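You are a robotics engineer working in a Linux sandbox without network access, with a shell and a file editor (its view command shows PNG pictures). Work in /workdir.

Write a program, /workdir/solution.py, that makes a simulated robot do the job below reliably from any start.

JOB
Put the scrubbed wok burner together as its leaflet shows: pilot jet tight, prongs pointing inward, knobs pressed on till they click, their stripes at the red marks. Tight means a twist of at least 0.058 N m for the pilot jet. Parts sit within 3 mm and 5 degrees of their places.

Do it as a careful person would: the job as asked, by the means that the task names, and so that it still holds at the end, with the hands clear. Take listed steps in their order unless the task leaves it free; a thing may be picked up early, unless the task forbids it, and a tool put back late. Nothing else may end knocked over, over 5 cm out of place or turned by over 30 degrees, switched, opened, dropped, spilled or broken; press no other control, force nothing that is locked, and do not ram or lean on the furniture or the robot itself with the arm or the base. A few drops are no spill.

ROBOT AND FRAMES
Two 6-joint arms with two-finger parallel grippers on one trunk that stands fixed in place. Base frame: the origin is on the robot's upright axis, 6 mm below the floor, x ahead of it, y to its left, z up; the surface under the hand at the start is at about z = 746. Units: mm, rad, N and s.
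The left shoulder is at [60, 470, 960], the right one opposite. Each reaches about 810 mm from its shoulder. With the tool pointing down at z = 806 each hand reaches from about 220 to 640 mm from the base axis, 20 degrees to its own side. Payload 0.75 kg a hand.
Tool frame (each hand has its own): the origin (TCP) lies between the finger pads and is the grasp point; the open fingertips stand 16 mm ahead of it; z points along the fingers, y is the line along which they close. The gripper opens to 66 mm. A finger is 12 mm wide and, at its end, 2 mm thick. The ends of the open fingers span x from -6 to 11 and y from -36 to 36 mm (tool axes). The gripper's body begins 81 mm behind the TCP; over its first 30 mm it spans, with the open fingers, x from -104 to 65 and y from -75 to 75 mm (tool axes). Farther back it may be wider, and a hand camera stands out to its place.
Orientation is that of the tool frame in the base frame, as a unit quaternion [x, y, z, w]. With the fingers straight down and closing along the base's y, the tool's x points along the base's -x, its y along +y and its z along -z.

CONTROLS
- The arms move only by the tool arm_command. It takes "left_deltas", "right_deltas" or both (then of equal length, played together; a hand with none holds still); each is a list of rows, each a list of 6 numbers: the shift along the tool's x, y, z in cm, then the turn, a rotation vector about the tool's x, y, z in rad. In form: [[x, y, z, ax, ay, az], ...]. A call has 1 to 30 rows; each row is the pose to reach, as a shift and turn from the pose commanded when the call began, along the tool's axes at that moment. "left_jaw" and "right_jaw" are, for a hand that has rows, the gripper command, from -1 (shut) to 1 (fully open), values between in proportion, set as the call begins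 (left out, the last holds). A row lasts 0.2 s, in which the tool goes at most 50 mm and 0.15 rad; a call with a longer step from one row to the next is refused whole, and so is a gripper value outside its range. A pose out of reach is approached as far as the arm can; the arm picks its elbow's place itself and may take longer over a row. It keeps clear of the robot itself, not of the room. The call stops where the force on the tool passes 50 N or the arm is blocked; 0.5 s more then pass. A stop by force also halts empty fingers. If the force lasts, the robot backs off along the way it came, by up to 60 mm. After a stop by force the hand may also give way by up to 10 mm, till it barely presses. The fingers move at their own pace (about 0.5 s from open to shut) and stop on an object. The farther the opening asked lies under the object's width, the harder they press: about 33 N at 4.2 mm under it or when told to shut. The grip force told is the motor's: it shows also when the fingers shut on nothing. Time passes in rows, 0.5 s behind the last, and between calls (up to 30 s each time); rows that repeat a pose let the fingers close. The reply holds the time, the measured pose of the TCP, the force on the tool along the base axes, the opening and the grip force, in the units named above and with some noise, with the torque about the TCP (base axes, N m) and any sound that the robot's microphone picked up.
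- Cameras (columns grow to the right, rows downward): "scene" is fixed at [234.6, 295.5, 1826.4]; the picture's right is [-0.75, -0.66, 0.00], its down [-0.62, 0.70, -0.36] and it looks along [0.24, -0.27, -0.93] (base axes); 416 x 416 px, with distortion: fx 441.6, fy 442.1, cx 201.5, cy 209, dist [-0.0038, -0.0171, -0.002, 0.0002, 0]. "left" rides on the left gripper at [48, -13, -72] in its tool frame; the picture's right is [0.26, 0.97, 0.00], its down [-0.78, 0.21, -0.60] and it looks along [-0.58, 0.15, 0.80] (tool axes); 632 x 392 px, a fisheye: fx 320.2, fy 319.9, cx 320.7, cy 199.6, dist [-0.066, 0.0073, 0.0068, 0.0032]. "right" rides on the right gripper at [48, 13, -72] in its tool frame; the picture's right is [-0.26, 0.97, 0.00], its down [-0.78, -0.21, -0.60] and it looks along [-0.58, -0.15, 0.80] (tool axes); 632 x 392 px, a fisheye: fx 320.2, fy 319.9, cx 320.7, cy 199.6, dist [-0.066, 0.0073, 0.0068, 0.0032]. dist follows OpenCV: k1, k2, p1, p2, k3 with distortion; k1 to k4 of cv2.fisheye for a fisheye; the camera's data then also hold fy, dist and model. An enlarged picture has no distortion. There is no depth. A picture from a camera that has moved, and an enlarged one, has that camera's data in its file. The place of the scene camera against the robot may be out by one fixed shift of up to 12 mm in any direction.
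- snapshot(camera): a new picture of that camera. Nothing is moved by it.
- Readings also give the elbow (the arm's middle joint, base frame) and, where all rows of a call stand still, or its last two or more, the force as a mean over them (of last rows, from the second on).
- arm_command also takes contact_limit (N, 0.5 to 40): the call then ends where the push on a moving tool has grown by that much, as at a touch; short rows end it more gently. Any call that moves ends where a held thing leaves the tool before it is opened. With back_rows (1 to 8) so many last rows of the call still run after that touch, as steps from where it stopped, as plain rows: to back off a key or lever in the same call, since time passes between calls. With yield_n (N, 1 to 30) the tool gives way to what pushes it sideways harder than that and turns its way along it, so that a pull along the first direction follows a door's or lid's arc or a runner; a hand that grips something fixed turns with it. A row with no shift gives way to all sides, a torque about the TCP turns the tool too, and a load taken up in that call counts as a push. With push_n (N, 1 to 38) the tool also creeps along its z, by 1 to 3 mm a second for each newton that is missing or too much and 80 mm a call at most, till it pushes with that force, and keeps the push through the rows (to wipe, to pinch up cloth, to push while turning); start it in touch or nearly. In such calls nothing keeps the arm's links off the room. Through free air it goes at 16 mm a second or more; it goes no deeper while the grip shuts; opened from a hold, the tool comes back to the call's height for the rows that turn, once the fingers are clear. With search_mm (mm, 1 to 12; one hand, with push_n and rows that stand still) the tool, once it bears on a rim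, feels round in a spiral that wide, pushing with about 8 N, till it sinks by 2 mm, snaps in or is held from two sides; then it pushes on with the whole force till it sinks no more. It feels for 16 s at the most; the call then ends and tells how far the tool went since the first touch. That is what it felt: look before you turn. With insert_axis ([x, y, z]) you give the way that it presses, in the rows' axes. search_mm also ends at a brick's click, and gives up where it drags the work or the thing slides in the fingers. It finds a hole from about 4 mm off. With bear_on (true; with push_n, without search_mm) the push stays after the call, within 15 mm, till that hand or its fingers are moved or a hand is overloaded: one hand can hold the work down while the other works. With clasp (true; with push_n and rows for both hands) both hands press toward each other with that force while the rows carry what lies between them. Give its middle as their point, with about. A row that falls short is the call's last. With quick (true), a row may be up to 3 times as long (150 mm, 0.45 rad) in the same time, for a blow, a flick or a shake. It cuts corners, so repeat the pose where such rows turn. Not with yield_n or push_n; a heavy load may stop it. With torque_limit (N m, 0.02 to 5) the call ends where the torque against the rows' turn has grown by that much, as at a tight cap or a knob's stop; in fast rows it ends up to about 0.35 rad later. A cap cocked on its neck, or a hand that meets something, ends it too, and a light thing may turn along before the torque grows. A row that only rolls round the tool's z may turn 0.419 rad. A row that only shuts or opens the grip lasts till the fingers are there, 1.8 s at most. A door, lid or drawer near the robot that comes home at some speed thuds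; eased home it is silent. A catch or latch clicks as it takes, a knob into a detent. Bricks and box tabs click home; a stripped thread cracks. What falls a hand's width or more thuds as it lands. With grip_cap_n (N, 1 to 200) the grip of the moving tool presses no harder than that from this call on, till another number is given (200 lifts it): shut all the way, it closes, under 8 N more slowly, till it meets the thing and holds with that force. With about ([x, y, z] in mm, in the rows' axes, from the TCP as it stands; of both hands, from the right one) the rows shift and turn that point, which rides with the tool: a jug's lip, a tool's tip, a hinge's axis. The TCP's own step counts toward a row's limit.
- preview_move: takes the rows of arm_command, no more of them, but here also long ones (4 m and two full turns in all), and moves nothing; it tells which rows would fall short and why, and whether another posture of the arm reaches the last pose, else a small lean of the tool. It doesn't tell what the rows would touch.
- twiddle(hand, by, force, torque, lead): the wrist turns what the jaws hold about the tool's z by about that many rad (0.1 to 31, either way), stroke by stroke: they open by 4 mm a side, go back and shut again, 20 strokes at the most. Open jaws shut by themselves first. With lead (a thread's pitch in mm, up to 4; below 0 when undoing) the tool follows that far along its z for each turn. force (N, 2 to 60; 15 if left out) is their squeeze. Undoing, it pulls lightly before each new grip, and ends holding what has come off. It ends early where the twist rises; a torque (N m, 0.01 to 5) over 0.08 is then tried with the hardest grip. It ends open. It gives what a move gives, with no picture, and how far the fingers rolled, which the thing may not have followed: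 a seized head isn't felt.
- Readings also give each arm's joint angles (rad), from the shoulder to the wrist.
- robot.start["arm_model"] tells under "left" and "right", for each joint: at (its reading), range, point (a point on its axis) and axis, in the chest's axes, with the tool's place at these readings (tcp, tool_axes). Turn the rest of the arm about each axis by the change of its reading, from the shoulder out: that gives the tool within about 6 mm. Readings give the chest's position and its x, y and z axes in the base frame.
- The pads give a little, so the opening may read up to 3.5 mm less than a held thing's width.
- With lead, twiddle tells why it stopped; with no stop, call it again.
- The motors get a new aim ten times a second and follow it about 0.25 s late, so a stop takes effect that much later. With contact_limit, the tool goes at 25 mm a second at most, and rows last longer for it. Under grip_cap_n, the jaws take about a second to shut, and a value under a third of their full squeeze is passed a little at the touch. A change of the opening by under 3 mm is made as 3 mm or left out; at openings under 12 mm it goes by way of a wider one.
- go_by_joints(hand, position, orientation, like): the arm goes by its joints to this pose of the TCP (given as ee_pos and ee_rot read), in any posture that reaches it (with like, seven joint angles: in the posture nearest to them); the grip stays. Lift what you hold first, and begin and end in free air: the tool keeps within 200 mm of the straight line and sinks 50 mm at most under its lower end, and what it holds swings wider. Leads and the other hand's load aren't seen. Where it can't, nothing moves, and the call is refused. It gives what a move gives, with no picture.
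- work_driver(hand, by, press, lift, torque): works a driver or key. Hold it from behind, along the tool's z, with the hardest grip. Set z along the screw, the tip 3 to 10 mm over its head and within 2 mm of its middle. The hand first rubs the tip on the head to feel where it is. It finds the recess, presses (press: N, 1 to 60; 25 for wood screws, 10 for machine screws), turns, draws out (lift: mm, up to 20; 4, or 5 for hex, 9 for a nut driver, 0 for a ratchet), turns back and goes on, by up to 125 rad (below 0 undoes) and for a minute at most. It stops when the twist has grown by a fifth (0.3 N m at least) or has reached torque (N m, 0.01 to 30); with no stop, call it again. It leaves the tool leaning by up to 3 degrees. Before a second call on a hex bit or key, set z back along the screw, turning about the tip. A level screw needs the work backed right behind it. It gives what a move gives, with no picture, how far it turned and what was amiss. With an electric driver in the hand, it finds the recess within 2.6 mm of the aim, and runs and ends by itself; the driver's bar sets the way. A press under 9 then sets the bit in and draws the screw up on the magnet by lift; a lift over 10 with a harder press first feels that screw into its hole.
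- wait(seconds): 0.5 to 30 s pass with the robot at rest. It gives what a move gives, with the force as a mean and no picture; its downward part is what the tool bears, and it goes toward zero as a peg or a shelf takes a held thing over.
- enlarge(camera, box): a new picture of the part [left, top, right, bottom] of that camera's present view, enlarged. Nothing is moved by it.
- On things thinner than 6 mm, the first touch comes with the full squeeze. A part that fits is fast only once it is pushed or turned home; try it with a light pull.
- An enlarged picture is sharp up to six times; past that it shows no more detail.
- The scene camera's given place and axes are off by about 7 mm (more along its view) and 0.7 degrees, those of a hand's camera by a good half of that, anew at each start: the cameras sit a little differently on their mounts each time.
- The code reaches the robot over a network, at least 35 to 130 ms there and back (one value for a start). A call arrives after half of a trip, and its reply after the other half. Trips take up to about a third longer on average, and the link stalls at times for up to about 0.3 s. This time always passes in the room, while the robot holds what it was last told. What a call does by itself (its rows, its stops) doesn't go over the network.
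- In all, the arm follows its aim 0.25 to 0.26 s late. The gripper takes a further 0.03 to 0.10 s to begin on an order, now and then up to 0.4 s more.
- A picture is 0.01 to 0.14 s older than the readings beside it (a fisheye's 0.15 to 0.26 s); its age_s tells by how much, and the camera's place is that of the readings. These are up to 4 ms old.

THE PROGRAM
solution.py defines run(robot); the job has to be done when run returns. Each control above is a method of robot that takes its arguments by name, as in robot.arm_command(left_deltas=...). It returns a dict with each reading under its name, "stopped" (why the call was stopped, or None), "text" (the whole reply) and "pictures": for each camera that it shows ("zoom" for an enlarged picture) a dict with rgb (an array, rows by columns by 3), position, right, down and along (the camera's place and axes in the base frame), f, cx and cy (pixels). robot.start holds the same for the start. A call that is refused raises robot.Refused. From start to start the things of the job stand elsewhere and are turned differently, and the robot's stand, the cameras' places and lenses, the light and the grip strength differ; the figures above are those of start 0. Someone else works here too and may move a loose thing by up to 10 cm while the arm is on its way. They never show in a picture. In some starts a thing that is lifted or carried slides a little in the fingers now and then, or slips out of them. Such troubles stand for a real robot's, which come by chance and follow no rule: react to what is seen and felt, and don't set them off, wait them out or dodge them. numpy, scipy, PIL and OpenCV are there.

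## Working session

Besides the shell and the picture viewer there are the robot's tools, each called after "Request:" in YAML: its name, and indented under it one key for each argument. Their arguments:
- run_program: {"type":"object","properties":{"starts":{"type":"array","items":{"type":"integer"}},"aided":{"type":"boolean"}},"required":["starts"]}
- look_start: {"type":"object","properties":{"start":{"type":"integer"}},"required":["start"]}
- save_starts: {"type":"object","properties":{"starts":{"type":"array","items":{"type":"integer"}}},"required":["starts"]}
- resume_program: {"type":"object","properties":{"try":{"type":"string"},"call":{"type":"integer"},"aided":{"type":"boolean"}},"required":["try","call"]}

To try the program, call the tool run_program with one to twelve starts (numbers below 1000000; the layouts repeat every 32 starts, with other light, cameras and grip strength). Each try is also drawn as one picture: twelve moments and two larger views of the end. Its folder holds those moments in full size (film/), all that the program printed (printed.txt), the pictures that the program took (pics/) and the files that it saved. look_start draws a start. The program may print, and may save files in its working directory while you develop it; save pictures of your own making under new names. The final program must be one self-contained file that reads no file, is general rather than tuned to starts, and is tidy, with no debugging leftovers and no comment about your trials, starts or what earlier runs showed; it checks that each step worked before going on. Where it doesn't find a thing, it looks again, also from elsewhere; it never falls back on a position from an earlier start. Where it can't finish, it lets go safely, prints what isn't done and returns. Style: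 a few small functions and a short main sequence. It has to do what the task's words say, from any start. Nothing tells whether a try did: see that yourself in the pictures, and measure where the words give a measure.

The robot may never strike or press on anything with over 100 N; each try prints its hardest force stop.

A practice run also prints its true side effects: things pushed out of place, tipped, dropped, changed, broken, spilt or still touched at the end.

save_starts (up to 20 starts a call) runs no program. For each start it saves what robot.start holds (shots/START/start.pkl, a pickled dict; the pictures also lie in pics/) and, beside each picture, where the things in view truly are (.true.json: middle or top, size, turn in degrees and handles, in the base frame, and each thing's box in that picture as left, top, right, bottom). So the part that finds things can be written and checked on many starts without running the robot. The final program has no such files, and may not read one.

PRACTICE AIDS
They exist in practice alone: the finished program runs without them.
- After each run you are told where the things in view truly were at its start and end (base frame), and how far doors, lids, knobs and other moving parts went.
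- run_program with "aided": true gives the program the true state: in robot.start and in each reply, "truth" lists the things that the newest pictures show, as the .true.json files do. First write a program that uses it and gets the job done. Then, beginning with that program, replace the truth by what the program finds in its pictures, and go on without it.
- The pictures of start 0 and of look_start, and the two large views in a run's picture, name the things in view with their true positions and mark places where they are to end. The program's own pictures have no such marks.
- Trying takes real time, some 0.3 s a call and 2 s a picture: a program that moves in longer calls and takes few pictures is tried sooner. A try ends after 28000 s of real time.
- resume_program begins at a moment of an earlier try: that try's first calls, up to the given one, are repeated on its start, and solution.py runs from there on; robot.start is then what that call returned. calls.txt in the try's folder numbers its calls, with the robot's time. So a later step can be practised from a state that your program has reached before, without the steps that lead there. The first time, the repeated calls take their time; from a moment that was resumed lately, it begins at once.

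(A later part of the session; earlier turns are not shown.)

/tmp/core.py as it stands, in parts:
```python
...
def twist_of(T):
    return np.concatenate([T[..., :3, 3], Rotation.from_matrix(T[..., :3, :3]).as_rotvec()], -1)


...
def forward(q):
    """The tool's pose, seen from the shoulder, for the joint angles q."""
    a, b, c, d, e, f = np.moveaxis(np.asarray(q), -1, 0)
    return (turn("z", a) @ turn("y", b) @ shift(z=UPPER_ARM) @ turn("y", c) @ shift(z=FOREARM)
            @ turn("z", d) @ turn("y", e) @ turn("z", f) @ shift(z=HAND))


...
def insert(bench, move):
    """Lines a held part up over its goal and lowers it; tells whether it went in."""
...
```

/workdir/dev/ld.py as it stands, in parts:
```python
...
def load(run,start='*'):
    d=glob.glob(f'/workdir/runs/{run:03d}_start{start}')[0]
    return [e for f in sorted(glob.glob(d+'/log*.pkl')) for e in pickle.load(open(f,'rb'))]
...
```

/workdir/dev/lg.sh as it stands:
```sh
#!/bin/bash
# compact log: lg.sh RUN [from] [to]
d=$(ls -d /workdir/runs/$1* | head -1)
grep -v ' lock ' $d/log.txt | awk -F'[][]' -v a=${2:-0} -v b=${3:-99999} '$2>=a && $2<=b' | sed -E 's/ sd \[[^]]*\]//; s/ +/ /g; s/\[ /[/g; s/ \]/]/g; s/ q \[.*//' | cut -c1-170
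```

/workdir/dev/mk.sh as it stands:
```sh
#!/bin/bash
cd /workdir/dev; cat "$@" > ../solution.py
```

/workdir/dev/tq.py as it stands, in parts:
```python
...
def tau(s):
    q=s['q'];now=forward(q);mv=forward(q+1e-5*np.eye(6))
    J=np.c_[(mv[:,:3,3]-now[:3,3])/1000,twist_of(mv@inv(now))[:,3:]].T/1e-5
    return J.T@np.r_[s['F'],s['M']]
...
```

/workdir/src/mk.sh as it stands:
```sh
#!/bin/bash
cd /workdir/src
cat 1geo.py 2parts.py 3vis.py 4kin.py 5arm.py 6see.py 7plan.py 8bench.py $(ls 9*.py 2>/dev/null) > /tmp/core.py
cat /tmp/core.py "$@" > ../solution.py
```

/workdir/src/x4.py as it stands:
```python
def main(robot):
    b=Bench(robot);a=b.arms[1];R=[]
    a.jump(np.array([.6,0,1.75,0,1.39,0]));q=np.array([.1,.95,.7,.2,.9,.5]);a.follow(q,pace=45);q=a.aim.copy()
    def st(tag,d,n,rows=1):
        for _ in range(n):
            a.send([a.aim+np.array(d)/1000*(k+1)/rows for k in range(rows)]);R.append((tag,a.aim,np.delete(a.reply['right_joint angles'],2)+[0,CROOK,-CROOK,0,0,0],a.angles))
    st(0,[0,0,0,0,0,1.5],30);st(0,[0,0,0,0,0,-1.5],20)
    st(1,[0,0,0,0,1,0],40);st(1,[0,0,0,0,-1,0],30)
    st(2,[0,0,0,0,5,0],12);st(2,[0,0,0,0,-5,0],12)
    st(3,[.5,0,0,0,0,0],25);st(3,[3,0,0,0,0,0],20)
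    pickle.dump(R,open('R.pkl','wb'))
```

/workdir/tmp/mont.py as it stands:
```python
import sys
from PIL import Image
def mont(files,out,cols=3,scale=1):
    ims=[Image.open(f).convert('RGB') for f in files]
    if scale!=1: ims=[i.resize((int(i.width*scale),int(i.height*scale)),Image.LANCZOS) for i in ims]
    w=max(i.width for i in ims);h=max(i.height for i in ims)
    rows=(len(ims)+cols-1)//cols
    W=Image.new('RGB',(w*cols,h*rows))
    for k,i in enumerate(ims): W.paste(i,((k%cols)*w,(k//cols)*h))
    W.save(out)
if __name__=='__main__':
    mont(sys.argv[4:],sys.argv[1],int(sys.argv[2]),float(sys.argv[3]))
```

```bash
cd /workdir/src && ./mk.sh dbg.py x4.py; cd ../dev; cat util.py; cat > /tmp/r1.py <<'E'
import sys;sys.path.insert(0,'/workdir/dev')
from util import *
R=pickle.load(open('/workdir/runs/021_start1/R.pkl','rb'))
np.set_printoptions(precision=1,suppress=True,linewidth=200)
a0=R[0][1];j0=R[0][2]
T0=forward(R[0][3])
for i,(tag,aim,j,q) in enumerate(R[:125]):
    d=twist_of(inv(forward(aim))@forward(q))*[1,1,1,1000,1000,1000]
    print(i,tag,((aim-a0)*1000)[[0,4,5]],(q-a0)*1000,d)
E
python3 /tmp/r1.py
```

```text
import sys,pickle,glob,time
sys.path.insert(0,'/tmp');sys.path.insert(1,'/workdir/dev')
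from core import *
from ld import mont
np.set_printoptions(suppress=True,linewidth=200,precision=2)
def draw(pic,outl,scale=1,gamma=.7):
    I=(255*(pic.rgb/255.)**gamma).astype('u1')
    if scale!=1: I=cv2.resize(I,None,fx=scale,fy=scale,interpolation=cv2.INTER_CUBIC)
    for o in outl:
        if not len(o.points): continue
        pl,st=o.peaks(o.points,3);now=pic.project(o.points)
        good=(st*np.exp(-(pl-(now*o.normal).sum(1)[:,None])**2/4.5)).max(1)
        for p,g in zip(now,good): cv2.circle(I,tuple(int(v) for v in ((p+.5)*scale-.5)*16),12,(0,255,0) if g>.4 else (255,0,255),-1,cv2.LINE_AA,4)
    return I
import json
def world(s):
    t=[t for t in json.load(open(f'/workdir/shots/{s}/pics/000_scene.true.json'))['things'] if 'body' in t['name']][0]
    return inv(shift(*t['centre'][:2],t['foot_top_z'][0]+45)@turn('z',(t['yaw']+90)*DEG)@shift(17.5))
0 0 [0. 0. 0.] [ 3.6  6.3 15.5 -2.8  5.  -0.8] [ 8.4 -4.9  7.1 15.5 22.3 -2. ]
1 0 [0.  0.  1.5] [ 3.6  6.3 15.5 -2.8  5.  -0.8] [ 8.4 -4.9  7.1 15.6 22.3 -3.5]
2 0 [0. 0. 3.] [ 3.6  6.3 15.5 -2.8  5.  -0.8] [ 8.3 -4.9  7.1 15.6 22.3 -5. ]
3 0 [0.  0.  4.5] [ 3.7  7.9 13.7 -2.7  2.1  3.5] [ 7.8 -4.6  7.6 14.  19.7 -2.2]
4 0 [0. 0. 6.] [ 3.7  8.9 11.6 -2.8  3.2  3.8] [ 7.6 -4.5  7.6 14.  19.7 -3.7]
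5 0 [0.  0.  7.5] [ 3.7  8.9 11.6 -2.8  3.2  3.8] [ 7.6 -4.5  7.6 14.  19.7 -5.2]
6 0 [0. 0. 9.] [ 3.7  8.9 11.6 -2.8  3.2  3.8] [ 7.6 -4.5  7.6 14.  19.6 -6.7]
7 0 [ 0.   0.  10.5] [ 3.7  8.9 11.6 -2.8  3.2  3.8] [ 7.6 -4.5  7.6 14.  19.6 -8.2]
8 0 [ 0.  0. 12.] [ 4.1  8.2 12.3 -5.3  0.6  9.5] [ 7.1 -4.3  7.4 14.3 16.5 -6. ]
9 0 [ 0.   0.  13.5] [ 2.6  9.4  9.8 -2.3  5.2 11.5] [ 7.1 -4.9  7.4 14.4 20.  -2.5]
10 0 [ 0.  0. 15.] [ 2.6  8.9 10.7 -2.2  4.8 11.4] [ 7.2 -5.   7.3 14.4 19.9 -4. ]
11 0 [ 0.   0.  16.5] [ 2.6  8.9 10.7 -2.2  4.8 11.4] [ 7.1 -5.   7.3 14.5 19.9 -5.5]
12 0 [ 0.  0. 18.] [ 2.6  8.9 10.7 -2.2  4.8 11.4] [ 7.1 -5.   7.3 14.5 19.9 -7. ]
13 0 [ 0.   0.  19.5] [ 2.6  8.9 10.7 -2.2  4.8 11.4] [ 7.1 -5.   7.3 14.5 19.9 -8.5]
14 0 [ 0.  0. 21.] [ 2.6  8.9 10.7 -2.2  4.8 11.4] [  7.1  -5.    7.3  14.5  19.9 -10. ]
15 0 [ 0.   0.  22.5] [ 1.4  9.1 10.5  4.   4.6 14.4] [ 7.1 -4.7  7.2 10.7 21.5 -3.6]
16 0 [ 0.  0. 24.] [ 1.3 12.2  4.9 -0.4  9.1 22.8] [ 6.7 -5.3  7.6 14.6 21.8  0.2]
17 0 [ 0.   0.  25.5] [ 1.3 12.2  4.9 -0.4  9.1 22.8] [ 6.7 -5.3  7.6 14.6 21.8 -1.3]
18 0 [ 0.  0. 27.] [ 1.4 11.4 10.2 -0.7 -2.6 26.5] [ 6.  -5.3  8.4 11.6 15.   1.3]
19 0 [ 0.   0.  28.5] [ 1.4 11.4 10.2 -0.7 -2.6 26.5] [ 5.9 -5.3  8.4 11.6 15.  -0.2]
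20 0 [ 0.  0. 30.] [ 1.4 11.4 10.2 -0.7 -2.6 26.5] [ 5.9 -5.3  8.4 11.7 15.  -1.7]
21 0 [ 0.   0.  31.5] [ 1.4 11.4 10.2 -0.7 -2.6 26.5] [ 5.9 -5.4  8.4 11.7 15.  -3.2]
22 0 [ 0.  0. 33.] [ 1.6 11.4  9.7 -0.6  5.  33.6] [ 7.2 -5.9  8.3 15.2 21.2  2.2]
23 0 [ 0.   0.  34.5] [ 1.6 11.4  9.9 -0.6  4.7 33.5] [ 7.2 -6.   8.4 15.2 21.2  0.7]
24 0 [ 0.  0. 36.] [ 1.6 11.4  9.9 -0.6  4.7 33.5] [ 7.2 -6.   8.4 15.2 21.2 -0.7]
25 0 [ 0.   0.  37.5] [ 1.6 11.4  9.7 -0.6  5.  33.6] [ 7.1 -5.9  8.3 15.2 21.2 -2.2]
26 0 [ 0.  0. 39.] [ 1.6 11.4  9.7 -0.6  5.  33.6] [ 7.1 -5.9  8.3 15.2 21.2 -3.7]
27 0 [ 0.   0.  40.5] [ 1.6 11.4  9.7 -0.6  5.  33.6] [ 7.1 -6.   8.3 15.3 21.1 -5.2]
28 0 [ 0.  0. 42.] [ 1.2 11.8  9.2 -0.3  2.7 36.9] [ 6.5 -5.9  8.4 14.  19.  -2.9]
29 0 [ 0.   0.  43.5] [ 1.2 11.8  9.2 -0.3  2.7 36.9] [ 6.5 -5.9  8.4 14.  19.  -4.4]
30 0 [ 0.  0. 42.] [ 1.2 11.8  9.2 -0.3  2.7 36.9] [ 6.5 -5.9  8.4 14.  19.  -2.9]
31 0 [ 0.   0.  40.5] [ 1.2 11.8  9.2 -0.3  2.7 36.9] [ 6.6 -5.8  8.4 14.  19.  -1.4]
32 0 [ 0.  0. 39.] [ 1.2 11.8  9.2 -0.3  2.7 36.9] [ 6.6 -5.8  8.4 13.9 19.1  0.1]
33 0 [ 0.   0.  37.5] [ 1.2 11.8  9.2 -0.3  2.7 36.9] [ 6.6 -5.8  8.4 13.9 19.1  1.6]
34 0 [ 0.  0. 36.] [ 1.2 11.8  9.2 -0.3  2.7 36.9] [ 6.6 -5.8  8.4 13.9 19.1  3.1]
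35 0 [ 0.   0.  34.5] [ 1.2 11.8  9.2 -0.3  2.7 36.9] [ 6.6 -5.8  8.4 13.9 19.1  4.6]
36 0 [ 0.  0. 33.] [ 1.  11.5  7.7 -0.4  4.5 37.1] [ 6.3 -5.6  7.9 13.9 19.1  6.1]
37 0 [ 0.   0.  31.5] [ 0.5 13.   4.7  1.1  7.9 34.5] [ 6.4 -5.6  7.9 13.8 21.3  6.1]
38 0 [ 0.  0. 30.] [ 0.5 13.   4.7  1.1  7.9 34.5] [ 6.4 -5.6  7.9 13.8 21.3  7.6]
39 0 [ 0.   0.  28.5] [ 1.4 12.6  5.7 -7.   5.1 36.1] [ 5.8 -6.1  8.1 17.8 16.6  5. ]
40 0 [ 0.  0. 27.] [ 1.2 12.6  5.8 -6.8  5.1 35.9] [ 5.8 -6.2  8.  17.8 16.6  6.5]
41 0 [ 0.   0.  25.5] [ 1.2 12.6  5.8 -6.8  5.1 35.9] [ 5.8 -6.2  8.  17.8 16.6  8. ]
42 0 [ 0.  0. 24.] [ 1.2 12.6  5.8 -6.8  5.1 35.9] [ 5.8 -6.2  8.  17.8 16.6  9.5]
43 0 [ 0.   0.  22.5] [ 0.9 10.7  9.3  6.1  2.3 21.5] [ 6.7 -4.7  7.8  8.7 20.5  5.2]
44 0 [ 0.  0. 21.] [ 2.  10.8  9.2 -2.4  1.9 25.8] [ 6.4 -5.2  7.9 13.7 17.3  4.8]
45 0 [ 0.   0.  19.5] [ 2.  10.8  9.2 -2.4  1.9 25.8] [ 6.4 -5.2  7.9 13.7 17.3  6.3]
46 0 [ 0.  0. 18.] [ 2.  10.8  9.2 -2.4  1.9 25.8] [ 6.4 -5.2  7.9 13.7 17.3  7.8]
47 0 [ 0.   0.  16.5] [ 2.  10.8  9.2 -2.4  1.9 25.8] [ 6.4 -5.2  7.9 13.7 17.3  9.3]
48 0 [ 0.  0. 15.] [ 2.  10.8  9.2 -2.4  1.9 25.8] [ 6.5 -5.2  7.9 13.7 17.3 10.8]
49 0 [ 0.   0.  13.5] [ 2.  10.8  9.2 -2.4  1.9 25.8] [ 6.5 -5.1  7.9 13.7 17.3 12.3]
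50 1 [ 0.   1.  13.5] [ 2.  10.8  9.2 -2.4  1.9 25.8] [ 6.3 -5.   7.9 13.2 16.5 12.3]
51 1 [ 0.   2.  13.5] [ 2.  10.8  9.2 -2.4  1.9 25.8] [ 6.1 -4.9  7.9 12.7 15.6 12.3]
52 1 [ 0.   3.  13.5] [ 2.  10.8  9.2 -2.4  1.9 25.8] [ 5.9 -4.8  7.9 12.2 14.7 12.3]
53 1 [ 0.   4.  13.5] [ 1.4 13.3  8.8 -1.   3.  17.9] [ 6.3 -5.7  9.1 12.8 16.8  6.2]
54 1 [ 0.   5.  13.5] [ 1.1 13.4  8.8  0.5  5.4 14.8] [ 6.6 -5.7  9.2 12.6 18.7  4.2]
55 1 [ 0.   6.  13.5] [ 1.1 13.4  8.8  0.5  5.4 14.8] [ 6.4 -5.6  9.2 12.1 17.8  4.2]
56 1 [ 0.   7.  13.5] [ 1.1 13.4  8.8  0.5  5.4 14.8] [ 6.3 -5.5  9.2 11.6 16.9  4.2]
57 1 [ 0.   8.  13.5] [ 1.1 13.4  8.8  0.5  5.4 14.8] [ 6.1 -5.4  9.2 11.1 16.1  4.2]
58 1 [ 0.   9.  13.5] [ 1.1 13.4  8.8  0.5  5.4 14.8] [ 5.9 -5.3  9.2 10.6 15.2  4.2]
59 1 [ 0.  10.  13.5] [ 1.1 13.4  8.8  0.5  5.4 14.8] [ 5.7 -5.2  9.2 10.1 14.3  4.2]
60 1 [ 0.  11.  13.5] [ 1.1 13.4  8.8  0.5  5.4 14.8] [ 5.5 -5.1  9.2  9.7 13.4  4.2]
61 1 [ 0.  12.  13.5] [ 1.1 12.2 14.7 -0.4  3.2 14.5] [ 6.3 -6.1  9.9 11.5 14.   4.1]
62 1 [ 0.  13.  13.5] [ 1.7 11.6 15.4 -3.4  5.3 18.5] [ 6.5 -6.3  9.8 13.8 14.1  5.8]
63 1 [ 0.  14.  13.5] [ 1.7 12.3 14.4 -2.   8.1 15.7] [ 6.8 -6.3  9.9 13.6 15.9  3.8]
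64 1 [ 0.  15.  13.5] [ 1.7 12.3 14.4 -2.   8.1 15.7] [ 6.6 -6.2  9.9 13.1 15.1  3.8]
65 1 [ 0.  16.  13.5] [ 1.7 12.3 14.4 -2.   8.1 15.7] [ 6.4 -6.1  9.9 12.6 14.2  3.8]
66 1 [ 0.  17.  13.5] [ 1.7 11.9 15.4 -1.3  9.3 15.5] [ 6.7 -6.1 10.  12.6 15.2  4.2]
67 1 [ 0.  18.  13.5] [ 1.7 11.9 15.4 -1.3  9.3 15.5] [ 6.6 -6.  10.  12.1 14.3  4.2]
68 1 [ 0.  19.  13.5] [ 1.3 10.4 18.3 -0.2  9.9 14.7] [ 6.9 -6.3  9.8 12.1 15.3  4.5]
69 1 [ 0.  20.  13.5] [ 1.3 11.9 15.1 -0.6 13.9 16.9] [ 6.8 -6.3  9.9 12.9 16.4  6.3]
70 1 [ 0.  21.  13.5] [ 1.3 12.4 14.2 -0.7 14.3 17. ] [ 6.5 -6.2  9.9 12.4 15.5  6.3]
71 1 [ 0.  22.  13.5] [ 0.8 12.  15.1  1.1 15.9 14. ] [ 6.7 -6.3  9.9 11.9 16.9  4.8]
72 1 [ 0.  23.  13.5] [ 0.9 11.5 16.   1.1 15.5 13.9] [ 6.6 -6.2  9.8 11.4 16.   4.8]
73 1 [ 0.  24.  13.5] [ 0.8 12.  15.1  1.1 15.9 14. ] [ 6.4 -6.1  9.9 10.9 15.1  4.8]
74 1 [ 0.  25.  13.5] [ 0.8 12.  15.1  1.1 15.9 14. ] [ 6.2 -6.   9.9 10.4 14.3  4.8]
75 1 [ 0.  26.  13.5] [ 1.9 11.1 17.5 -1.7 14.6 15.9] [ 6.5 -6.  10.1 11.8 12.9  4.3]
76 1 [ 0.  27.  13.5] [ 1.9 11.1 17.5 -1.7 14.6 15.9] [ 6.3 -5.9 10.1 11.3 12.1  4.3]
77 1 [ 0.  28.  13.5] [ 1.7 12.3 16.3 -1.  17.2 15.1] [ 6.5 -6.1 10.4 11.6 13.5  4.2]
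78 1 [ 0.  29.  13.5] [ 1.7 12.3 16.3 -1.  17.2 15.1] [ 6.3 -6.  10.4 11.1 12.6  4.2]
79 1 [ 0.  30.  13.5] [ 1.7 12.3 16.3 -1.  17.2 15.1] [ 6.1 -5.9 10.4 10.6 11.8  4.2]
80 1 [ 0.  31.  13.5] [ 1.7 12.3 16.3 -1.  17.2 15.1] [ 5.9 -5.7 10.5 10.1 10.9  4.2]
81 1 [ 0.  32.  13.5] [ 1.6 13.  18.4 -6.3 30.4 19.2] [ 8.4 -8.5 11.3 21.5 21.7  5.6]
82 1 [ 0.  33.  13.5] [ 1.6 13.  18.4 -6.3 30.4 19.2] [ 8.2 -8.4 11.3 21.  20.9  5.6]
83 1 [ 0.  34.  13.5] [ 1.6 13.  18.4 -6.3 30.4 19.2] [ 8.  -8.3 11.3 20.5 20.   5.6]
84 1 [ 0.  35.  13.5] [ 1.6 13.  18.4 -6.3 30.4 19.2] [ 7.8 -8.2 11.3 20.  19.1  5.6]
85 1 [ 0.  36.  13.5] [ 1.6 13.  18.4 -6.3 30.4 19.2] [ 7.7 -8.1 11.3 19.5 18.3  5.6]
86 1 [ 0.  37.  13.5] [ 1.6 13.  18.4 -6.3 30.4 19.2] [ 7.5 -8.  11.3 19.  17.4  5.6]
87 1 [ 0.  38.  13.5] [ 1.  12.7 21.4 -5.5 27.9 17.9] [ 7.5 -8.5 11.8 18.5 16.5  5.6]
88 1 [ 0.  39.  13.5] [ 1.7 11.4 20.2 -7.4 36.2 22.4] [ 8.2 -8.4 10.9 21.8 20.4  8.1]
89 1 [ 0.  40.  13.5] [ 1.4 13.3 15.6 -7.  41.3 22.2] [ 7.9 -8.3 10.8 22.1 21.8  8. ]
90 1 [ 0.  39.  13.5] [ 1.4 13.3 15.6 -7.  41.3 22.2] [ 8.1 -8.4 10.8 22.6 22.7  7.9]
91 1 [ 0.  38.  13.5] [ 1.4 13.3 15.6 -7.  41.3 22.2] [ 8.3 -8.5 10.8 23.1 23.6  7.9]
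92 1 [ 0.  37.  13.5] [ 1.4 13.3 15.6 -7.  41.3 22.2] [ 8.5 -8.6 10.8 23.6 24.5  7.9]
93 1 [ 0.  36.  13.5] [ 1.4 13.3 15.6 -7.  41.3 22.2] [ 8.7 -8.7 10.8 24.1 25.3  7.9]
94 1 [ 0.  35.  13.5] [ 1.4 11.5  9.8 -7.7 42.1 23.7] [ 6.8 -7.   8.5 21.  20.6  7.8]
95 1 [ 0.  34.  13.5] [ 1.2 12.7  7.5 -5.5 42.8 22.9] [ 6.9 -6.6  8.5 19.6 22.   8.3]
96 1 [ 0.  33.  13.5] [ 1.2 12.7  7.5 -5.5 42.8 22.9] [ 7.  -6.7  8.5 20.1 22.8  8.3]
97 1 [ 0.  32.  13.5] [ 0.9 11.2 13.2 -4.7 29.6 21.5] [ 6.2 -6.7  9.1 16.2 15.8  8.3]
98 1 [ 0.  31.  13.5] [ 0.9 11.2 13.2 -4.7 29.6 21.5] [ 6.3 -6.8  9.1 16.7 16.7  8.3]
99 1 [ 0.  30.  13.5] [ 0.9 11.2 13.2 -4.7 29.6 21.5] [ 6.5 -6.9  9.1 17.2 17.5  8.3]
100 1 [ 0.  29.  13.5] [ 0.7 11.7 12.3 -4.8 30.7 21. ] [ 6.6 -7.   9.1 18.  18.9  7.8]
101 1 [ 0.  28.  13.5] [ 1.4 10.4 12.7 -7.5 29.6 21.2] [ 6.5 -6.8  8.5 19.  17.3  5.6]
102 1 [ 0.  27.  13.5] [ 1.4 10.3 12.4 -7.5 29.9 21.2] [ 6.6 -6.9  8.4 19.5 18.2  5.6]
103 1 [ 0.  26.  13.5] [ 1.4 10.3 12.4 -7.5 29.9 21.2] [ 6.8 -7.   8.4 20.  19.1  5.6]
104 1 [ 0.  25.  13.5] [ 1.4 10.3 12.4 -7.5 29.9 21.2] [ 7.  -7.1  8.4 20.5 19.9  5.6]
105 1 [ 0.  24.  13.5] [ 1.9 11.8  9.7 -8.3 24.3 24.1] [ 5.9 -6.2  8.7 17.9 14.9  7.3]
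106 1 [ 0.  23.  13.5] [ 1.7 11.8 10.3 -8.1 23.7 23.7] [ 6.1 -6.5  8.8 18.4 15.7  7.3]
107 1 [ 0.  22.  13.5] [ 1.7 11.8 10.3 -8.1 23.7 23.7] [ 6.3 -6.6  8.8 18.9 16.6  7.3]
108 1 [ 0.  21.  13.5] [ 1.7 11.8 10.3 -8.1 23.7 23.7] [ 6.5 -6.7  8.8 19.4 17.5  7.3]
109 1 [ 0.  20.  13.5] [ 1.5 12.6  6.7 -7.6 26.7 21.8] [ 6.3 -6.4  8.3 19.4 18.7  5.5]
110 1 [ 0.  19.  13.5] [ 0.6 12.1  7.6 -3.7 23.5 21.1] [ 6.  -6.2  8.2 16.2 18.3  8. ]
111 1 [ 0.  18.  13.5] [ 0.6 12.1  7.6 -3.7 23.5 21.1] [ 6.2 -6.3  8.2 16.7 19.2  8. ]
112 1 [ 0.  17.  13.5] [ 0.6 12.1  7.6 -3.7 23.5 21.1] [ 6.4 -6.4  8.2 17.2 20.   8. ]
113 1 [ 0.  16.  13.5] [ 0.6 12.1  7.6 -3.7 23.5 21.1] [ 6.5 -6.5  8.2 17.7 20.9  8. ]
114 1 [ 0.  15.  13.5] [ 0.6 12.1  7.6 -3.7 23.5 21.1] [ 6.7 -6.6  8.2 18.2 21.8  8. ]
115 1 [ 0.  14.  13.5] [ 0.6 12.1  7.6 -3.7 23.5 21.1] [ 6.9 -6.7  8.1 18.7 22.6  8. ]
116 1 [ 0.  13.  13.5] [ 1.2 10.7  7.2 -5.6 20.9 22.9] [ 6.3 -6.   7.4 17.9 19.3  7.7]
117 1 [ 0.  12.  13.5] [ 1.2 10.7  7.2 -5.6 20.9 22.9] [ 6.4 -6.1  7.4 18.4 20.2  7.7]
118 1 [ 0.  11.  13.5] [ 0.6 12.6  8.2 -4.3 11.5 21. ] [ 5.6 -6.2  8.6 15.3 15.5  7.6]
119 1 [ 0.  10.  13.5] [ 0.6 12.6  8.2 -4.3 11.5 21. ] [ 5.8 -6.3  8.6 15.8 16.3  7.6]
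120 2 [ 0.  15.  13.5] [ 0.9 12.4  8.5 -2.3 12.2 14. ] [ 5.3 -5.5  8.6 12.1 13.6  1.6]
121 2 [ 0.  20.  13.5] [ 1.4 11.6 18.3 -2.8 14.  13.6] [ 7.5 -7.3 10.4 16.1 18.   1.9]
122 2 [ 0.  25.  13.5] [ 2.1 11.  14.2 -5.8 23.2 18.3] [ 6.9 -6.5  9.3 17.2 17.   3.5]
123 2 [ 0.  30.  13.5] [ 2.2 11.  14.1 -6.  23.2 18.5] [ 6.1 -5.9  9.3 14.8 12.7  3.6]
124 2 [ 0.  35.  13.5] [ 2.2 11.  14.1 -6.  23.2 18.5] [ 5.2 -5.4  9.4 12.3  8.3  3.6]
```

```bash
cat > /tmp/r2.py <<'E'
import sys;sys.path.insert(0,'/workdir/dev')
from tq import *
R=pickle.load(open('/workdir/runs/021_start1/R.pkl','rb'))
S=pickle.load(open('/workdir/runs/021_start1/sends.pkl','rb'))[-len(R):]
np.set_printoptions(precision=1,suppress=True,linewidth=200)
a0=R[0][1];j0=R[0][2]
for i,((tag,aim,j,q),s) in enumerate(zip(R[:92],S)):
    print(i,((aim-a0)*1000)[[4,5]],np.round((j-a0)*1000).astype(int),np.round(tau(s)*100).astype(int))
E
python3 /tmp/r2.py; head -c 1500 /workdir/runs/021_start1/calls.txt
```

```text
0 [0. 0.] [ 3  7 14 -2  8  0] [ 10  73 133  -4  96   3]
1 [0.  1.5] [ 3  7 14 -2  8  0] [ 4  2 95 -4 91 -2]
2 [0. 3.] [ 3  7 14 -2  8  0] [-12  45 116  -5  91   2]
3 [0.  4.5] [ 3  8 11 -2  6  3] [-55 -51  11 -14  35  -2]
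4 [0. 6.] [ 3  8 11 -2  6  3] [-9 -1 43 -3 41  0]
5 [0.  7.5] [ 3  8 11 -2  6  3] [-9 27 67 -9 51  0]
6 [0. 9.] [ 3  8 11 -2  6  3] [-8  2 60 -6 56 -1]
7 [ 0.  10.5] [ 3  8 11 -2  6  3] [ -1 -13  48  -5  51  -3]
8 [ 0. 12.] [ 3  8 11 -2  1  5] [-27 -31  -9  -9  11  -3]
9 [ 0.  13.5] [ 1 10  9 -2  6 10] [33 -7 97  0 86 -2]
10 [ 0. 15.] [ 1 10  9 -2  6 10] [ 23  32 135  -6 104  -4]
11 [ 0.  16.5] [ 1 10  9 -2  6 10] [ 44  -9 116  -3 102  -5]
12 [ 0. 18.] [ 1 10  9 -2  6 10] [ 56  97 188  -3 126  -5]
13 [ 0.  19.5] [ 1 10  9 -2  6 10] [ 52  20 140   1 114  -2]
14 [ 0. 21.] [ 1 10  9 -2  6 10] [ 38  32 127  -4  97  -5]
15 [ 0.  22.5] [ 1 10  9  5  6 12] [-62 -21  59 -23  60  -3]
16 [ 0. 24.] [ 1 12  7 -1  8 21] [ 21  16 123   0 102  -1]
17 [ 0.  25.5] [ 1 12  7 -1  8 21] [-11  60 145  -8 101   2]
18 [ 0. 27.] [ 1 12  9 -1 -1 24] [ -16 -106 -104    0  -48   -4]
19 [ 0.  28.5] [ 1 12 11 -1 -3 24] [ -17  -84 -110    1  -60   -1]
20 [ 0. 30.] [ 1 12 11 -1 -3 24] [ 17 -63 -72   8 -33  -1]
21 [ 0.  31.5] [ 1 12 11 -1 -3 24] [-16 -49 -64   1 -32  -1]
22 [ 0. 33.] [ 1 12 11 -1  4 30] [ 20  80 159  -8 106   0]
23 [ 0.  34.5] [ 1 12 11 -1  4 30] [ 38  54 133  -1  95  -1]
24 [ 0. 36.] [ 1 12 11 -1  4 30] [  9 135 179 -15 104  -3]
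25 [ 0.  37.5] [ 1 12 11 -1  4 30] [ 16  19 111  -5  87   0]
26 [ 0. 39.] [ 1 12 11 -1  4 30] [ -7  -1  87 -11  72  -3]
27 [ 0.  40.5] [ 1 12 11 -1  4 30] [  9 106 173  -9 109   0]
28 [ 0. 42.] [ 1 12  9 -1  2 35] [ -1 -27 -23   1  -3  -2]
29 [ 0.  43.5] [ 1 12  9 -1  2 35] [ 17 -64 -64   9 -26  -1]
30 [ 0. 42.] [ 1 12  9 -1  2 35] [  36 -117  -92   17  -30    2]
31 [ 0.  40.5] [ 1 12  9 -1  2 35] [ -6 -70 -60   4 -21  -1]
32 [ 0. 39.] [ 1 12  9 -1  2 35] [ -6 -30 -47  -1 -25  -3]
33 [ 0.  37.5] [ 1 12  9 -1  2 35] [-67 -32 -38 -14 -19  -2]
34 [ 0. 36.] [ 1 12  9 -1  2 35] [  0 -84 -52   4  -6   0]
35 [ 0.  34.5] [ 1 12  9 -1  2 35] [ 40 -86 -76  20 -26   4]
36 [ 0. 33.] [ 1 12  7 -1  6 35] [ 26  97 177  -3 118   2]
37 [ 0.  31.5] [ 1 12  7 -1  8 35] [ 96  73 156  10 109  -1]
38 [ 0. 30.] [ 1 12  7 -1  8 35] [ 39 104 170   4 110   5]
39 [ 0.  28.5] [ 1 12  6 -6  8 37] [ 60 -12  56  16  57   2]
40 [ 0. 27.] [ 1 12  6 -6  8 37] [-24  25  11  -3   2   3]
41 [ 0.  25.5] [ 1 12  6 -6  8 37] [ 20 -50 -19   8   5   1]
42 [ 0. 24.] [ 1 12  6 -6  8 37] [30 26 23  7 15  1]
43 [ 0.  22.5] [ 1 12  6  5  6 21] [  74 -138 -112   23  -39   -2]
44 [ 0. 21.] [ 1 12  7 -1  4 23] [ 18 -90 -95  16 -44   4]
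45 [ 0.  19.5] [ 1 12  7 -1  4 23] [-37 -82 -88   0 -42   0]
46 [ 0. 18.] [ 1 12  7 -1  4 23] [   1  -90 -107   12  -58    2]
47 [ 0.  16.5] [ 1 12  7 -1  4 23] [-51 -57 -81   1 -47   5]
48 [ 0. 15.] [ 1 12  7 -1  4 23] [-47 -84 -91   0 -45   3]
49 [ 0.  13.5] [ 1 12  7 -1  4 23] [-54 -96 -90  -2 -39   1]
50 [ 1.  13.5] [ 1 12  7 -1  4 23] [-33 -91 -91   3 -42   4]
51 [ 2.  13.5] [ 1 12  7 -1  4 23] [ 27 -60 -86  17 -48   3]
52 [ 3.  13.5] [ 1 12  7 -1  4 23] [  7 -73 -81   9 -40   2]
53 [ 4.  13.5] [ 1 12 11 -1  2 16] [-15 -72 -87   2 -45   0]
54 [ 5.  13.5] [ 1 12 11 -1  4 14] [ 40 -11  17  10  15   0]
55 [ 6.  13.5] [ 1 12 11 -1  4 14] [-51 -50 -53  -9 -31   0]
56 [ 7.  13.5] [ 1 12 11 -1  4 14] [ 23 -31 -34   9 -20   2]
57 [ 8.  13.5] [ 1 12 11 -1  4 14] [-19  25  34  -5  15   2]
58 [ 9.  13.5] [ 1 12 11 -1  4 14] [-7 26 26 -5  9 -2]
59 [10.  13.5] [ 1 12 11 -1  4 14] [ 13 -69 -47   8 -19   0]
60 [11.  13.5] [ 1 12 11 -1  4 14] [ 3 32 42 -3 21 -4]
61 [12.  13.5] [ 1 12 14 -1  4 14] [ 32 -15  -2   6   1  -2]
62 [13.  13.5] [ 1 12 14 -1  6 14] [ -5  80  96 -10  51  -4]
63 [14.  13.5] [ 1 12 14 -1  9 14] [-35  15  42  -9  27   0]
64 [15.  13.5] [ 1 12 14 -1  9 14] [-19 -19 -40  -2 -31  -1]
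65 [16.  13.5] [ 1 12 14 -1  9 14] [ 13 -22 -40   7 -27   1]
66 [17.  13.5] [ 1 12 14 -1 11 14] [41  3 21 10 13  2]
67 [18.  13.5] [ 1 12 14 -1 11 14] [29 24 47  2 28  0]
68 [19.  13.5] [ 1 12 14 -1 15 14] [ -6 -33  22  -3  27   0]
69 [20.  13.5] [ 1 12 14 -1 15 14] [27  5 26  4 18 -2]
70 [21.  13.5] [ 1 12 14 -1 15 14] [ 19 -72 -72  11 -38   1]
71 [22.  13.5] [ 1 12 14 -1 16 14] [25 -7 21  4 16 -5]
72 [23.  13.5] [ 1 12 14 -1 16 14] [ 3 63 72 -4 37  1]
73 [24.  13.5] [ 1 12 14 -1 16 14] [ -3 -84 -66   5 -29   2]
74 [25.  13.5] [ 1 12 14 -1 16 14] [-43 -46 -41  -7 -24   3]
75 [26.  13.5] [ 1 12 14 -1 18 14] [ 82 -29 -13  18  -2  -1]
76 [27.  13.5] [ 1 12 14 -1 18 14] [-84 -13  11 -20   8   1]
77 [28.  13.5] [ 1 12 16 -1 18 14] [ 29 -81 -60  15 -25   2]
78 [29.  13.5] [ 1 12 16 -1 18 14] [25 62 27  5 -4  2]
79 [30.  13.5] [ 1 12 16 -1 18 14] [-32  48  10  -5 -17   3]
80 [31.  13.5] [ 1 12 16 -1 18 14] [  5  -7 -26   4 -27   3]
81 [32.  13.5] [ 1 12 20 -6 29 17] [-65  20  44 -13  24   4]
82 [33.  13.5] [ 1 12 20 -6 29 17] [-24  33  25  -8   8   0]
83 [34.  13.5] [ 1 12 20 -6 29 17] [20 19 33  5 24  4]
84 [35.  13.5] [ 1 12 20 -6 29 17] [-29  28  28 -10  13   0]
85 [36.  13.5] [ 1 12 20 -6 29 17] [-20  17  37  -8  23  -1]
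86 [37.  13.5] [ 1 12 20 -6 29 17] [ -36  -62 -101   -7  -66   -4]
87 [38.  13.5] [ 1 12 23 -6 27 17] [-34 -18 -77  -7 -60  -1]
88 [39.  13.5] [ 1 12 18 -6 39 21] [ 50  63 118   5  79  -2]
89 [40.  13.5] [ 1 12 18 -6 39 21] [ 27  63 110   4  71   4]
90 [39.  13.5] [ 1 12 18 -6 39 21] [ -7 -25  72  -1  69   1]
91 [38.  13.5] [ 1 12 18 -6 39 21] [ 16 -16  77   5  71   3]
1 1.5 s go_by_joints
2 8.0 s arm_command
3 11.2 s arm_command
4 12.0 s arm_command
5 12.7 s arm_command
6 13.5 s arm_command
7 14.3 s arm_command
8 15.0 s arm_command
9 15.8 s arm_command
10 16.6 s arm_command
11 17.3 s arm_command
12 18.1 s arm_command
13 18.9 s arm_command
14 19.6 s arm_command
15 20.4 s arm_command
16 21.1 s arm_command
17 21.9 s arm_command
18 22.6 s arm_command
19 23.4 s arm_command
20 24.2 s arm_command
21 24.9 s arm_command
22 25.7 s arm_command
23 26.5 s arm_command
24 27.2 s arm_command
25 28.0 s arm_command
26 28.8 s arm_command
27 29.5 s arm_command
28 30.3 s arm_command
29 31.0 s arm_command
30 31.8 s arm_command
31 32.5 s arm_command
32 33.3 s arm_command
33 34.1 s arm_command
34 34.8 s arm_command
35 35.6 s arm_command
36 36.4 s arm_command
37 37.1 s arm_command
38 37.9 s arm_command
39 38.6 s arm_command
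40 39.4 s arm_command
41 40.1 s arm_command
42 40.9 s arm_command
43 41.7 s arm_command
44 42.4 s arm_command
45 43.2 s arm_command
46 44.0 s arm_command
47 44.8 s arm_command
48 45.5 s arm_command
49 46.3 s arm_command
50 47.0 s arm_command
51 47.8 s arm_command
52 48.5 s arm_command
53 49.3 s arm_command
54 50.0 s arm_command
55 50.8 s arm_command
56 51.6 s arm_command
57 52.5 s arm_command
58 53.2 s arm_command
59 54.0 s arm_command
60 54.8 s arm_command
61 55.5 s arm_command
62 56.3 s arm_command
63 57.0 s arm_command
64 57.8 s arm_command
65 58.5 s arm_command
66 59.3 s arm_command
67 60.1 s arm_command
68 60.8 s arm_command
69 61.6 s arm_
```

```bash
sed -i 's/zip(R\[:92\],S)/zip(R[119:],S[119:])/; s/\[\[4,5\]\]/[[0,4]]/; s/np.round((j-a0)\*1000).astype(int)/np.round((j-aim)*1000).astype(int),(forward(q)-forward(aim))[:3,3]/' /tmp/r2.py; python3 /tmp/r2.py
```

```text
0 [ 0. 10.] [ 1 12  9 -6  1 10] [ -1.8  -0.4 -12. ] [-23 -54 -52   0 -23   1]
1 [ 0. 15.] [ 1 12  9 -2 -2  1] [ -1.2   0.1 -11.4] [ 29  -6 -14   5 -15  -2]
2 [ 0. 20.] [ 1 12 18 -2 -4 -1] [ -2.5   0.1 -14.6] [-31  39 109 -12  74   2]
3 [ 0. 25.] [ 1 12 13 -2  0  1] [ -2.5   0.2 -13. ] [-12   6  94  -1  79   3]
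4 [ 0. 30.] [ 1 12 13 -2 -5  1] [ -1.7   0.2 -12.5] [-24  11   2  -5  -8   2]
5 [ 0. 35.] [  1  12  13  -2 -10   1] [ -0.8   0.2 -11.9] [ 36 -69 -86  16 -49   2]
6 [ 0. 40.] [ 1 12 13 -2  1  1] [ -2.6   0.1 -12.9] [ 19  43 113  -7  81  -3]
7 [ 0. 45.] [ 1 12 13 -2 -4  3] [ -1.9   0.1 -12.5] [ -4 -35 -23   0 -11  -3]
8 [ 0. 50.] [ 1 12 14 -2 -9  3] [ -1.4  -0.  -12.9] [ -1 -60 -81   7 -48   0]
9 [ 0. 55.] [ 1 12 23 -2 -9  3] [ -3.   -0.2 -16.2] [-39  52 106 -13  66   0]
10 [ 0. 60.] [ 1 12 20 -2 -9  4] [ -2.5  -0.1 -15.3] [60 30  7 15 -1  1]
11 [ 0. 65.] [ 1 12 20 -2 -5 -1] [ -3.    0.  -15.1] [27 65 63 -5 28 -5]
12 [ 0. 70.] [ 1 12 16 -2 -3 -1] [ -2.7   0.  -14.6] [28 24 38  8 24  4]
13 [ 0. 65.] [ 1 12  7 -1  9  1] [ -3.2   0.5 -11.9] [75  1 59 14 58  0]
14 [ 0. 60.] [ 1 12  7  1 10  1] [ -3.3   0.8 -12.1] [-17 -18  26  -6  37  -3]
15 [ 0. 55.] [ 1 12  7  1  8  1] [ -3.2   0.7 -11.8] [-26   1  30  -4  32   4]
16 [ 0. 50.] [ 1 12  7  1  8  1] [ -3.1   0.8 -11.7] [-32 -54 -23  -1   6   1]
17 [ 0. 45.] [ 1 12  7  1  8  1] [ -2.8   0.8 -12. ] [-32  -2  20  -7  24  -1]
18 [ 0. 40.] [ 1 12  7  1  9  1] [ -3.3   0.8 -12.2] [-15 -13  45   2  54   6]
19 [ 0. 35.] [ 1 12  7  1 14  1] [ -4.    0.8 -12.5] [ 96  87 169  19 125   5]
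20 [ 0. 30.] [ 1 12  7 -1  2  3] [ -2.1   0.8 -11.6] [ 63 -32 -51  22 -26   2]
21 [ 0. 25.] [ 1 12  9 -1  7  3] [ -3.    0.8 -12.1] [-33  21  70  -8  53   0]
22 [ 0. 20.] [ 1 12  9 -1  7  3] [ -2.8   0.6 -12.6] [10  5 68  3 61  1]
23 [ 0. 15.] [ 1 12  9 -1  7  3] [ -2.8   0.6 -12.5] [-10  -7   1   3  10   2]
24 [ 0. 10.] [ 1 12  9 -1  8  3] [ -3.2   0.5 -12.8] [-21 -51  32  -1  54   3]
25 [ 0.5 10. ] [ 1 12  9 -2  8  3] [ -3.2   0.1 -12.8] [-49  10  61 -12  53   1]
26 [ 1. 10.] [ 0 12  9 -2  8  3] [ -3.1  -0.2 -12.8] [-35  41  98 -11  77   2]
27 [ 1.5 10. ] [ 0 12  9 -2  6  3] [ -2.8  -0.9 -12.7] [ 28 -21  14   8  28   0]
28 [ 2. 10.] [-1 12  9 -2  6  3] [ -2.7  -1.2 -12.7] [-11  -2   5   2  10   3]
29 [ 2.5 10. ] [-1 12  9 -4  6  3] [ -2.6  -1.6 -12.8] [ -2 -35 -16   2   6   0]
30 [ 3. 10.] [-2 12  9 -4  6  3] [ -2.5  -2.  -12.8] [-49 -14  -1  -8   9   2]
31 [ 3.5 10. ] [ 0 12  9 -4  6  6] [ -2.8  -0.9 -12.7] [ 56 -35  40  18  56   5]
32 [ 4. 10.] [-1 12  9 -6  6  6] [ -2.7  -1.2 -12.7] [ 35 -30  34  10  48   1]
33 [ 4.5 10. ] [-1 12  9 -6  6  6] [ -2.7  -1.5 -12.7] [-33  88  88 -11  48   0]
34 [ 5. 10.] [ 0 12  9 -6  6  8] [ -2.7  -1.  -12.7] [ -9 -52   9   3  34   5]
35 [ 5.5 10. ] [ 0 12  9 -6  6  8] [ -2.7  -1.3 -12.7] [-23 -14  22  -6  30  -1]
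36 [ 6. 10.] [-1 12  9 -6  6  8] [ -2.6  -1.6 -12.7] [-28 -13  15  -5  21   1]
37 [ 6.5 10. ] [ 0 12  9 -8  6 10] [ -2.6  -0.9 -12.6] [ 8  4 61  1 55 -1]
38 [ 7. 10.] [-1 12  9 -8  6 10] [ -2.5  -1.3 -12.6] [-14   3  78  -6  72   1]
39 [ 7.5 10. ] [-1 12  9 -8  6 10] [ -2.5  -1.6 -12.6] [-26  -2  37  -5  35   2]
40 [ 8. 10.] [-2 12  9 -2  6  6] [ -2.7  -0.9 -12.8] [ 53  61 126   4  89   0]
41 [ 8.5 10. ] [-2 12  9 -2  6  6] [ -2.7  -1.3 -12.8] [-27  49 116 -15  79  -1]
42 [ 9. 10.] [-3 12  9 -2  6  6] [ -2.6  -1.6 -12.8] [ 74 -42  50  12  61  -2]
43 [ 9.5 10. ] [-3 12  9 -2  6  6] [ -2.6  -1.9 -12.8] [ 63  56 120   6  84   1]
44 [10. 10.] [-4 12  9 -2  6  6] [ -2.5  -2.2 -12.8] [ 30   5 108  -2  92  -2]
45 [10.5 10. ] [-4 12  9 -2  6  6] [ -2.5  -2.6 -12.8] [ 58  66 142   5 100   2]
46 [11. 10.] [-3 12  9 -2  6  6] [ -2.6  -1.9 -12.6] [47 80 95  3 54  1]
47 [11.5 10. ] [-3 12  9 -2  6  6] [ -2.6  -2.1 -12.6] [ 18  22 111  -2  90   1]
48 [12. 10.] [-4 12  9 -2  6  6] [ -2.5  -2.4 -12.6] [-27  20  89  -8  68   3]
49 [12.5 10. ] [-2 12  9 -2  6  6] [ -2.5  -1.3 -12.5] [ 9 48 74  0 47  3]
50 [15.5 10. ] [-2 12  9 -2  6  8] [ -2.4  -1.8 -12.6] [ 61 -25   8  14  20  -1]
51 [18.5 10. ] [-1 12  9 -4  3  8] [ -1.9  -1.9 -12.4] [17  7  9  9 10  2]
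52 [21.5 10. ] [-1 12  9 -6  3  8] [ -2.1  -1.7 -12.2] [ 7 51 59 -2 36 -3]
53 [24.5 10. ] [-4 12  9 -2  3  4] [ -1.8  -2.7 -12.3] [37 22 76  0 60 -3]
54 [27.5 10. ] [-1 12  9 -2  3  4] [ -1.7  -1.8 -12.3] [ -8  37 107 -11  78  -2]
55 [30.5 10. ] [-3 12  9 -2  3  8] [ -2.   -1.9 -12.1] [32 39 62  7 44  0]
56 [33.5 10. ] [-6 12  9  3  3  4] [ -1.6  -3.  -12.1] [-30  19  45 -11  29   2]
57 [36.5 10. ] [-2 12  9 -6  6  4] [ -2.3  -1.6 -12.3] [ 16  71 127  -3  82  -1]
58 [39.5 10. ] [-1 12  9 -6  6  8] [ -2.2  -2.1 -12.6] [-14 -46 -15   1   8  -1]
59 [42.5 10. ] [-4 12  9 -2  6  4] [ -2.   -3.2 -12.5] [ -2  57  84 -11  55  -7]
60 [45.5 10. ] [-2 12  7 -2  6  4] [ -1.9  -2.  -11.6] [12 18 95 -3 76 -2]
61 [48.5 10. ] [-3 12  7 -2  6  8] [ -1.8  -2.4 -11.6] [-32 -19  47  -6  48   2]
62 [51.5 10. ] [-4 12  7 -1  6  4] [ -1.7  -2.7 -11.6] [-11  26  37  -7  26  -2]
63 [54.5 10. ] [-4 12  7 -1  6  4] [ -1.6  -2.8 -11.6] [-16  21  -2  -6  -6  -2]
64 [57.5 10. ] [-3 12  2 -1 12  6] [ -1.9  -2.7 -10.2] [ 26 121 182  -1 110   1]
65 [60.5 10. ] [-3 14 -1 -2 13  6] [ -1.7  -1.8 -10. ] [19 -1 76  1 69 -2]
66 [63.5 10. ] [-6 14 -1  3 10  3] [-0.6 -3.2 -9.7] [-14 -22 -16  -7  -1  -4]
67 [66.5 10. ] [-2 14 -1  3 10  3] [-0.8 -1.3 -9.6] [-50 -57 -40  -5 -12   5]
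68 [69.5 10. ] [-3 14 -1  3 10  4] [-1.  -1.7 -9.6] [-41 -65 -57  -4 -19   1]
69 [72.5 10. ] [-4 14 -1  1 10  4] [-0.6 -3.  -9.5] [-26 -22  -3  -6   0   1]
```

```bash
cd /workdir
ls runs/020_start1 | grep -v '^[ot]0'; head -3 runs/020_start1/calls.txt; sed -n '178,184p;320,326p' runs/020_start1/calls.txt; wc -l runs/020_start1/calls.txt; dev/lg.sh 020 318 452
```

```text
calls.txt
film
film.png
k0224.pkl
k0268.pkl
k0323.pkl
k0450.pkl
log.txt
pics
printed.txt
sends.pkl
solution.py
start.pkl
1 1.8 s go_by_joints
2 8.4 s arm_command
3 10.5 s arm_command
178 342.5 s arm_command
179 343.4 s arm_command
180 343.5 s enlarge
181 351.6 s arm_command
182 353.4 s arm_command
183 354.9 s arm_command
184 354.9 s enlarge
320 564.9 s snapshot
321 566.5 s arm_command
322 568.5 s arm_command
323 568.5 s enlarge
324 576.7 s arm_command
325 578.5 s arm_command
326 579.6 s arm_command
677 runs/020_start1/calls.txt
[318] lower n=6 True F 5.3/-1.2 [1.6 -3.5 4.8] [-0.6 -0.7 0.7]
[319] track wind guard 0.74 moved [-0.7 -0.5 -1.9 1.3 1.5 3.1] at [0.2 -3.5 0.9] t1.1 truth[1. 2.4 2.1] t2
[320] track wind guard 0.85 moved [0.6 1.7 -0.9 -0. 0.1 -0.1] at [0.8 -1.8 0.] t1.1 truth[0.4 0.7 3.] t2
[321] jaws n=1 10.8 10.8 0.0
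[323] track wind guard 0.73 moved [-0.8 -1.9 -2.7 -0.6 -0.1 4.9] at [-0.8 -2.1 -2.6] t0.6 truth[1.3 1.5 2.7] t0
[323] placed [2.2 -2.6 0.6 0.] [-0.8 -2.1 -2.6]
[323] KEPT
[327] track wok prong 0.90 moved [0.2 0.3 -0.1 -0.2 0.3 0.3] at [-146.1 178.6 -45.] t0.3 truth[-0.4 -0.6 0.1] t0
[327] pick wok prong left slant 40 up w 55 op 66.0 cost 4.1 last [71.4 71.4 0.] time 579.6 real 304
[331] track wok prong 0.88 moved [0.3 0.2 -1.4 -0.1 -0.7 -0.5] at [-145.2 178.9 -46.6] t0.5 truth[-0.8 -0.8 1.5] t0
[340] lower n=7 False F 0.9/0.3 [-0.2 -0.1 -1.7] [0.2 -0. 0.2]
[341] jaws n=1 0 54.6 33.4
[343] track wok prong 0.83 moved [-0.3 -0.1 -2.3 -2.1 -1.2 -0.3] at [-146. 179.3 -19.8] t2.4 truth[-0.4 -1.4 4.5] t1
[343] place wok prong left slant 42 up w 55 op 54.6 cost 4.1 last [71.4 71.4 0.] time 600.9 real 324
[348] track wok prong 0.79 moved [-0.2 1.5 0.1 -2.1 -0.5 4.5] at [69.1 73.7 49.4] t2.0 truth[-0.3 -0.1 3.2] t1
[349] track wok prong 0.72 moved [0.1 -1. -0.1 1.9 -0.1 -3.6] at [70. 73.3 49.7] t0.1 truth[-0.4 0.9 3.3] t1
[358] lower n=7 False F -1.5/-1.1 [0.7 0.7 -1.7] [-0.1 -0.1 0.3]
[359] track wok prong 0.69 moved [-0.3 0.5 0.1 -2.5 0.3 3.] at [70.9 71.5 20.8] t2.5 truth[0. 0.5 3.6] t1
[360] track wok prong 0.70 moved [0.3 -0.3 0.2 2.7 -0.3 -3.] at [72.1 72.5 21.7] t0.2 truth[-0.2 0.8 3.4] t1
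[389] lower n=29 False F -1.7/-1.1 [-0.3 -0.1 -1.2] [0.2 -0.2 -0.]
[395] lower n=6 True F 4.6/-1.1 [6.7 -3.2 15.1] [-1.1 -1.6 -0.1]
[396] track wok prong 0.66 moved [-0.6 0.3 -0.8 -3.8 0.7 3.3] at [76.4 66.5 11.5] t4.9 truth[-0.5 -0.1 3.8] t2
[397] track wok prong 0.68 moved [0.5 -0.5 0.8 3.9 -0.3 -3.4] at [77.8 68.1 13.] t1.6 truth[-0.9 0.4 3.] t2
[398] track wok prong 0.65 moved [-0.4 0.3 -0.5 -4. 0.4 3.6] at [76.5 66.3 11.7] t5.0 truth[-0.6 0.1 3.5] t2
[399] track wok prong 0.66 moved [0.4 -0.3 0.5 4. -0.7 -3.6] at [78. 68.1 13.1] t1.8 truth[-1. 0.4 3.1] t2
[402] lower n=1 False F -1.1/-1.1 [-0.2 0.4 -9.4] [0.2 0. 0.2]
[403] track wok prong 0.68 moved [-0.2 0.4 0. -3.2 -1.5 2.2] at [71.6 70.4 13.3] t3.3 truth[0.8 -0.9 3.4] t3
[404] track wok prong 0.67 moved [0.8 -1.3 0.4 1.1 -0.1 -1.8] at [72.8 69.5 13.9] t2.4 truth[0.1 0.4 3.] t3
[439] lower n=35 False F -1.5/-1.1 [-0.1 -0.1 -5.4] [-0.9 -1.6 0.]
[445] lower n=6 False F -1.2/-1.1 [0.5 -0.6 0.] [-0.9 -1.6 -0.]
[446] track wok prong 0.65 moved [-1. -0. -1.2 -3.7 0.7 2.4] at [70. 68.7 -4.] t4.6 truth[0. 0.5 4.3] t2
[447] track wok prong 0.65 moved [0.6 0.1 0.6 4. -0.2 -2.6] at [71.2 71.1 -2.6] t1.2 truth[-0.5 0.5 3.7] t2
[448] jaws n=1 62.6 62.6 0.1
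[450] track wok prong 0.77 moved [-0.9 -0.6 -3.4 -1.2 0.6 1.4] at [69.8 70.3 -3.8] t1.3 truth[1.3 1.2 3.4] t0
[450] placed [2. -3.8 1.3 1.4] [69.8 70.3 -3.8]
[450] KEPT
```

```bash
cd /workdir/runs/020_start1; python3 ../../tmp/mont.py /tmp/m.png 2 1 o0359.jpg o0450.jpg o0360.jpg o0331.jpg; grep -E '^\[(331|343|359|360|446|447|450)\].*lock' log.txt
```

```text
[359]   lock 0.12 [-0.1 -0.1 -0.2  0.  -0.   0. ] sd [0.4 0.5 0.4]
[360]   lock 0.72 [-0.2 -0.4  0.1  0.   0.1 -0.2] sd [0.3 0.3 0.4]
[446]   lock 0.17 [ 0.1 -0.4 -0.4  0.   0.   0.2] sd [0.3 0.5 0.5]
[447]   lock 0.73 [-0.   0.  -0.   0.   0.  -0.1] sd [0.2 0.2 0.4]
[450]   lock 0.17 [ 0.2 -0.4 -0.4  0.  -0.   0.1] sd [0.4 0.5 0.5]
```

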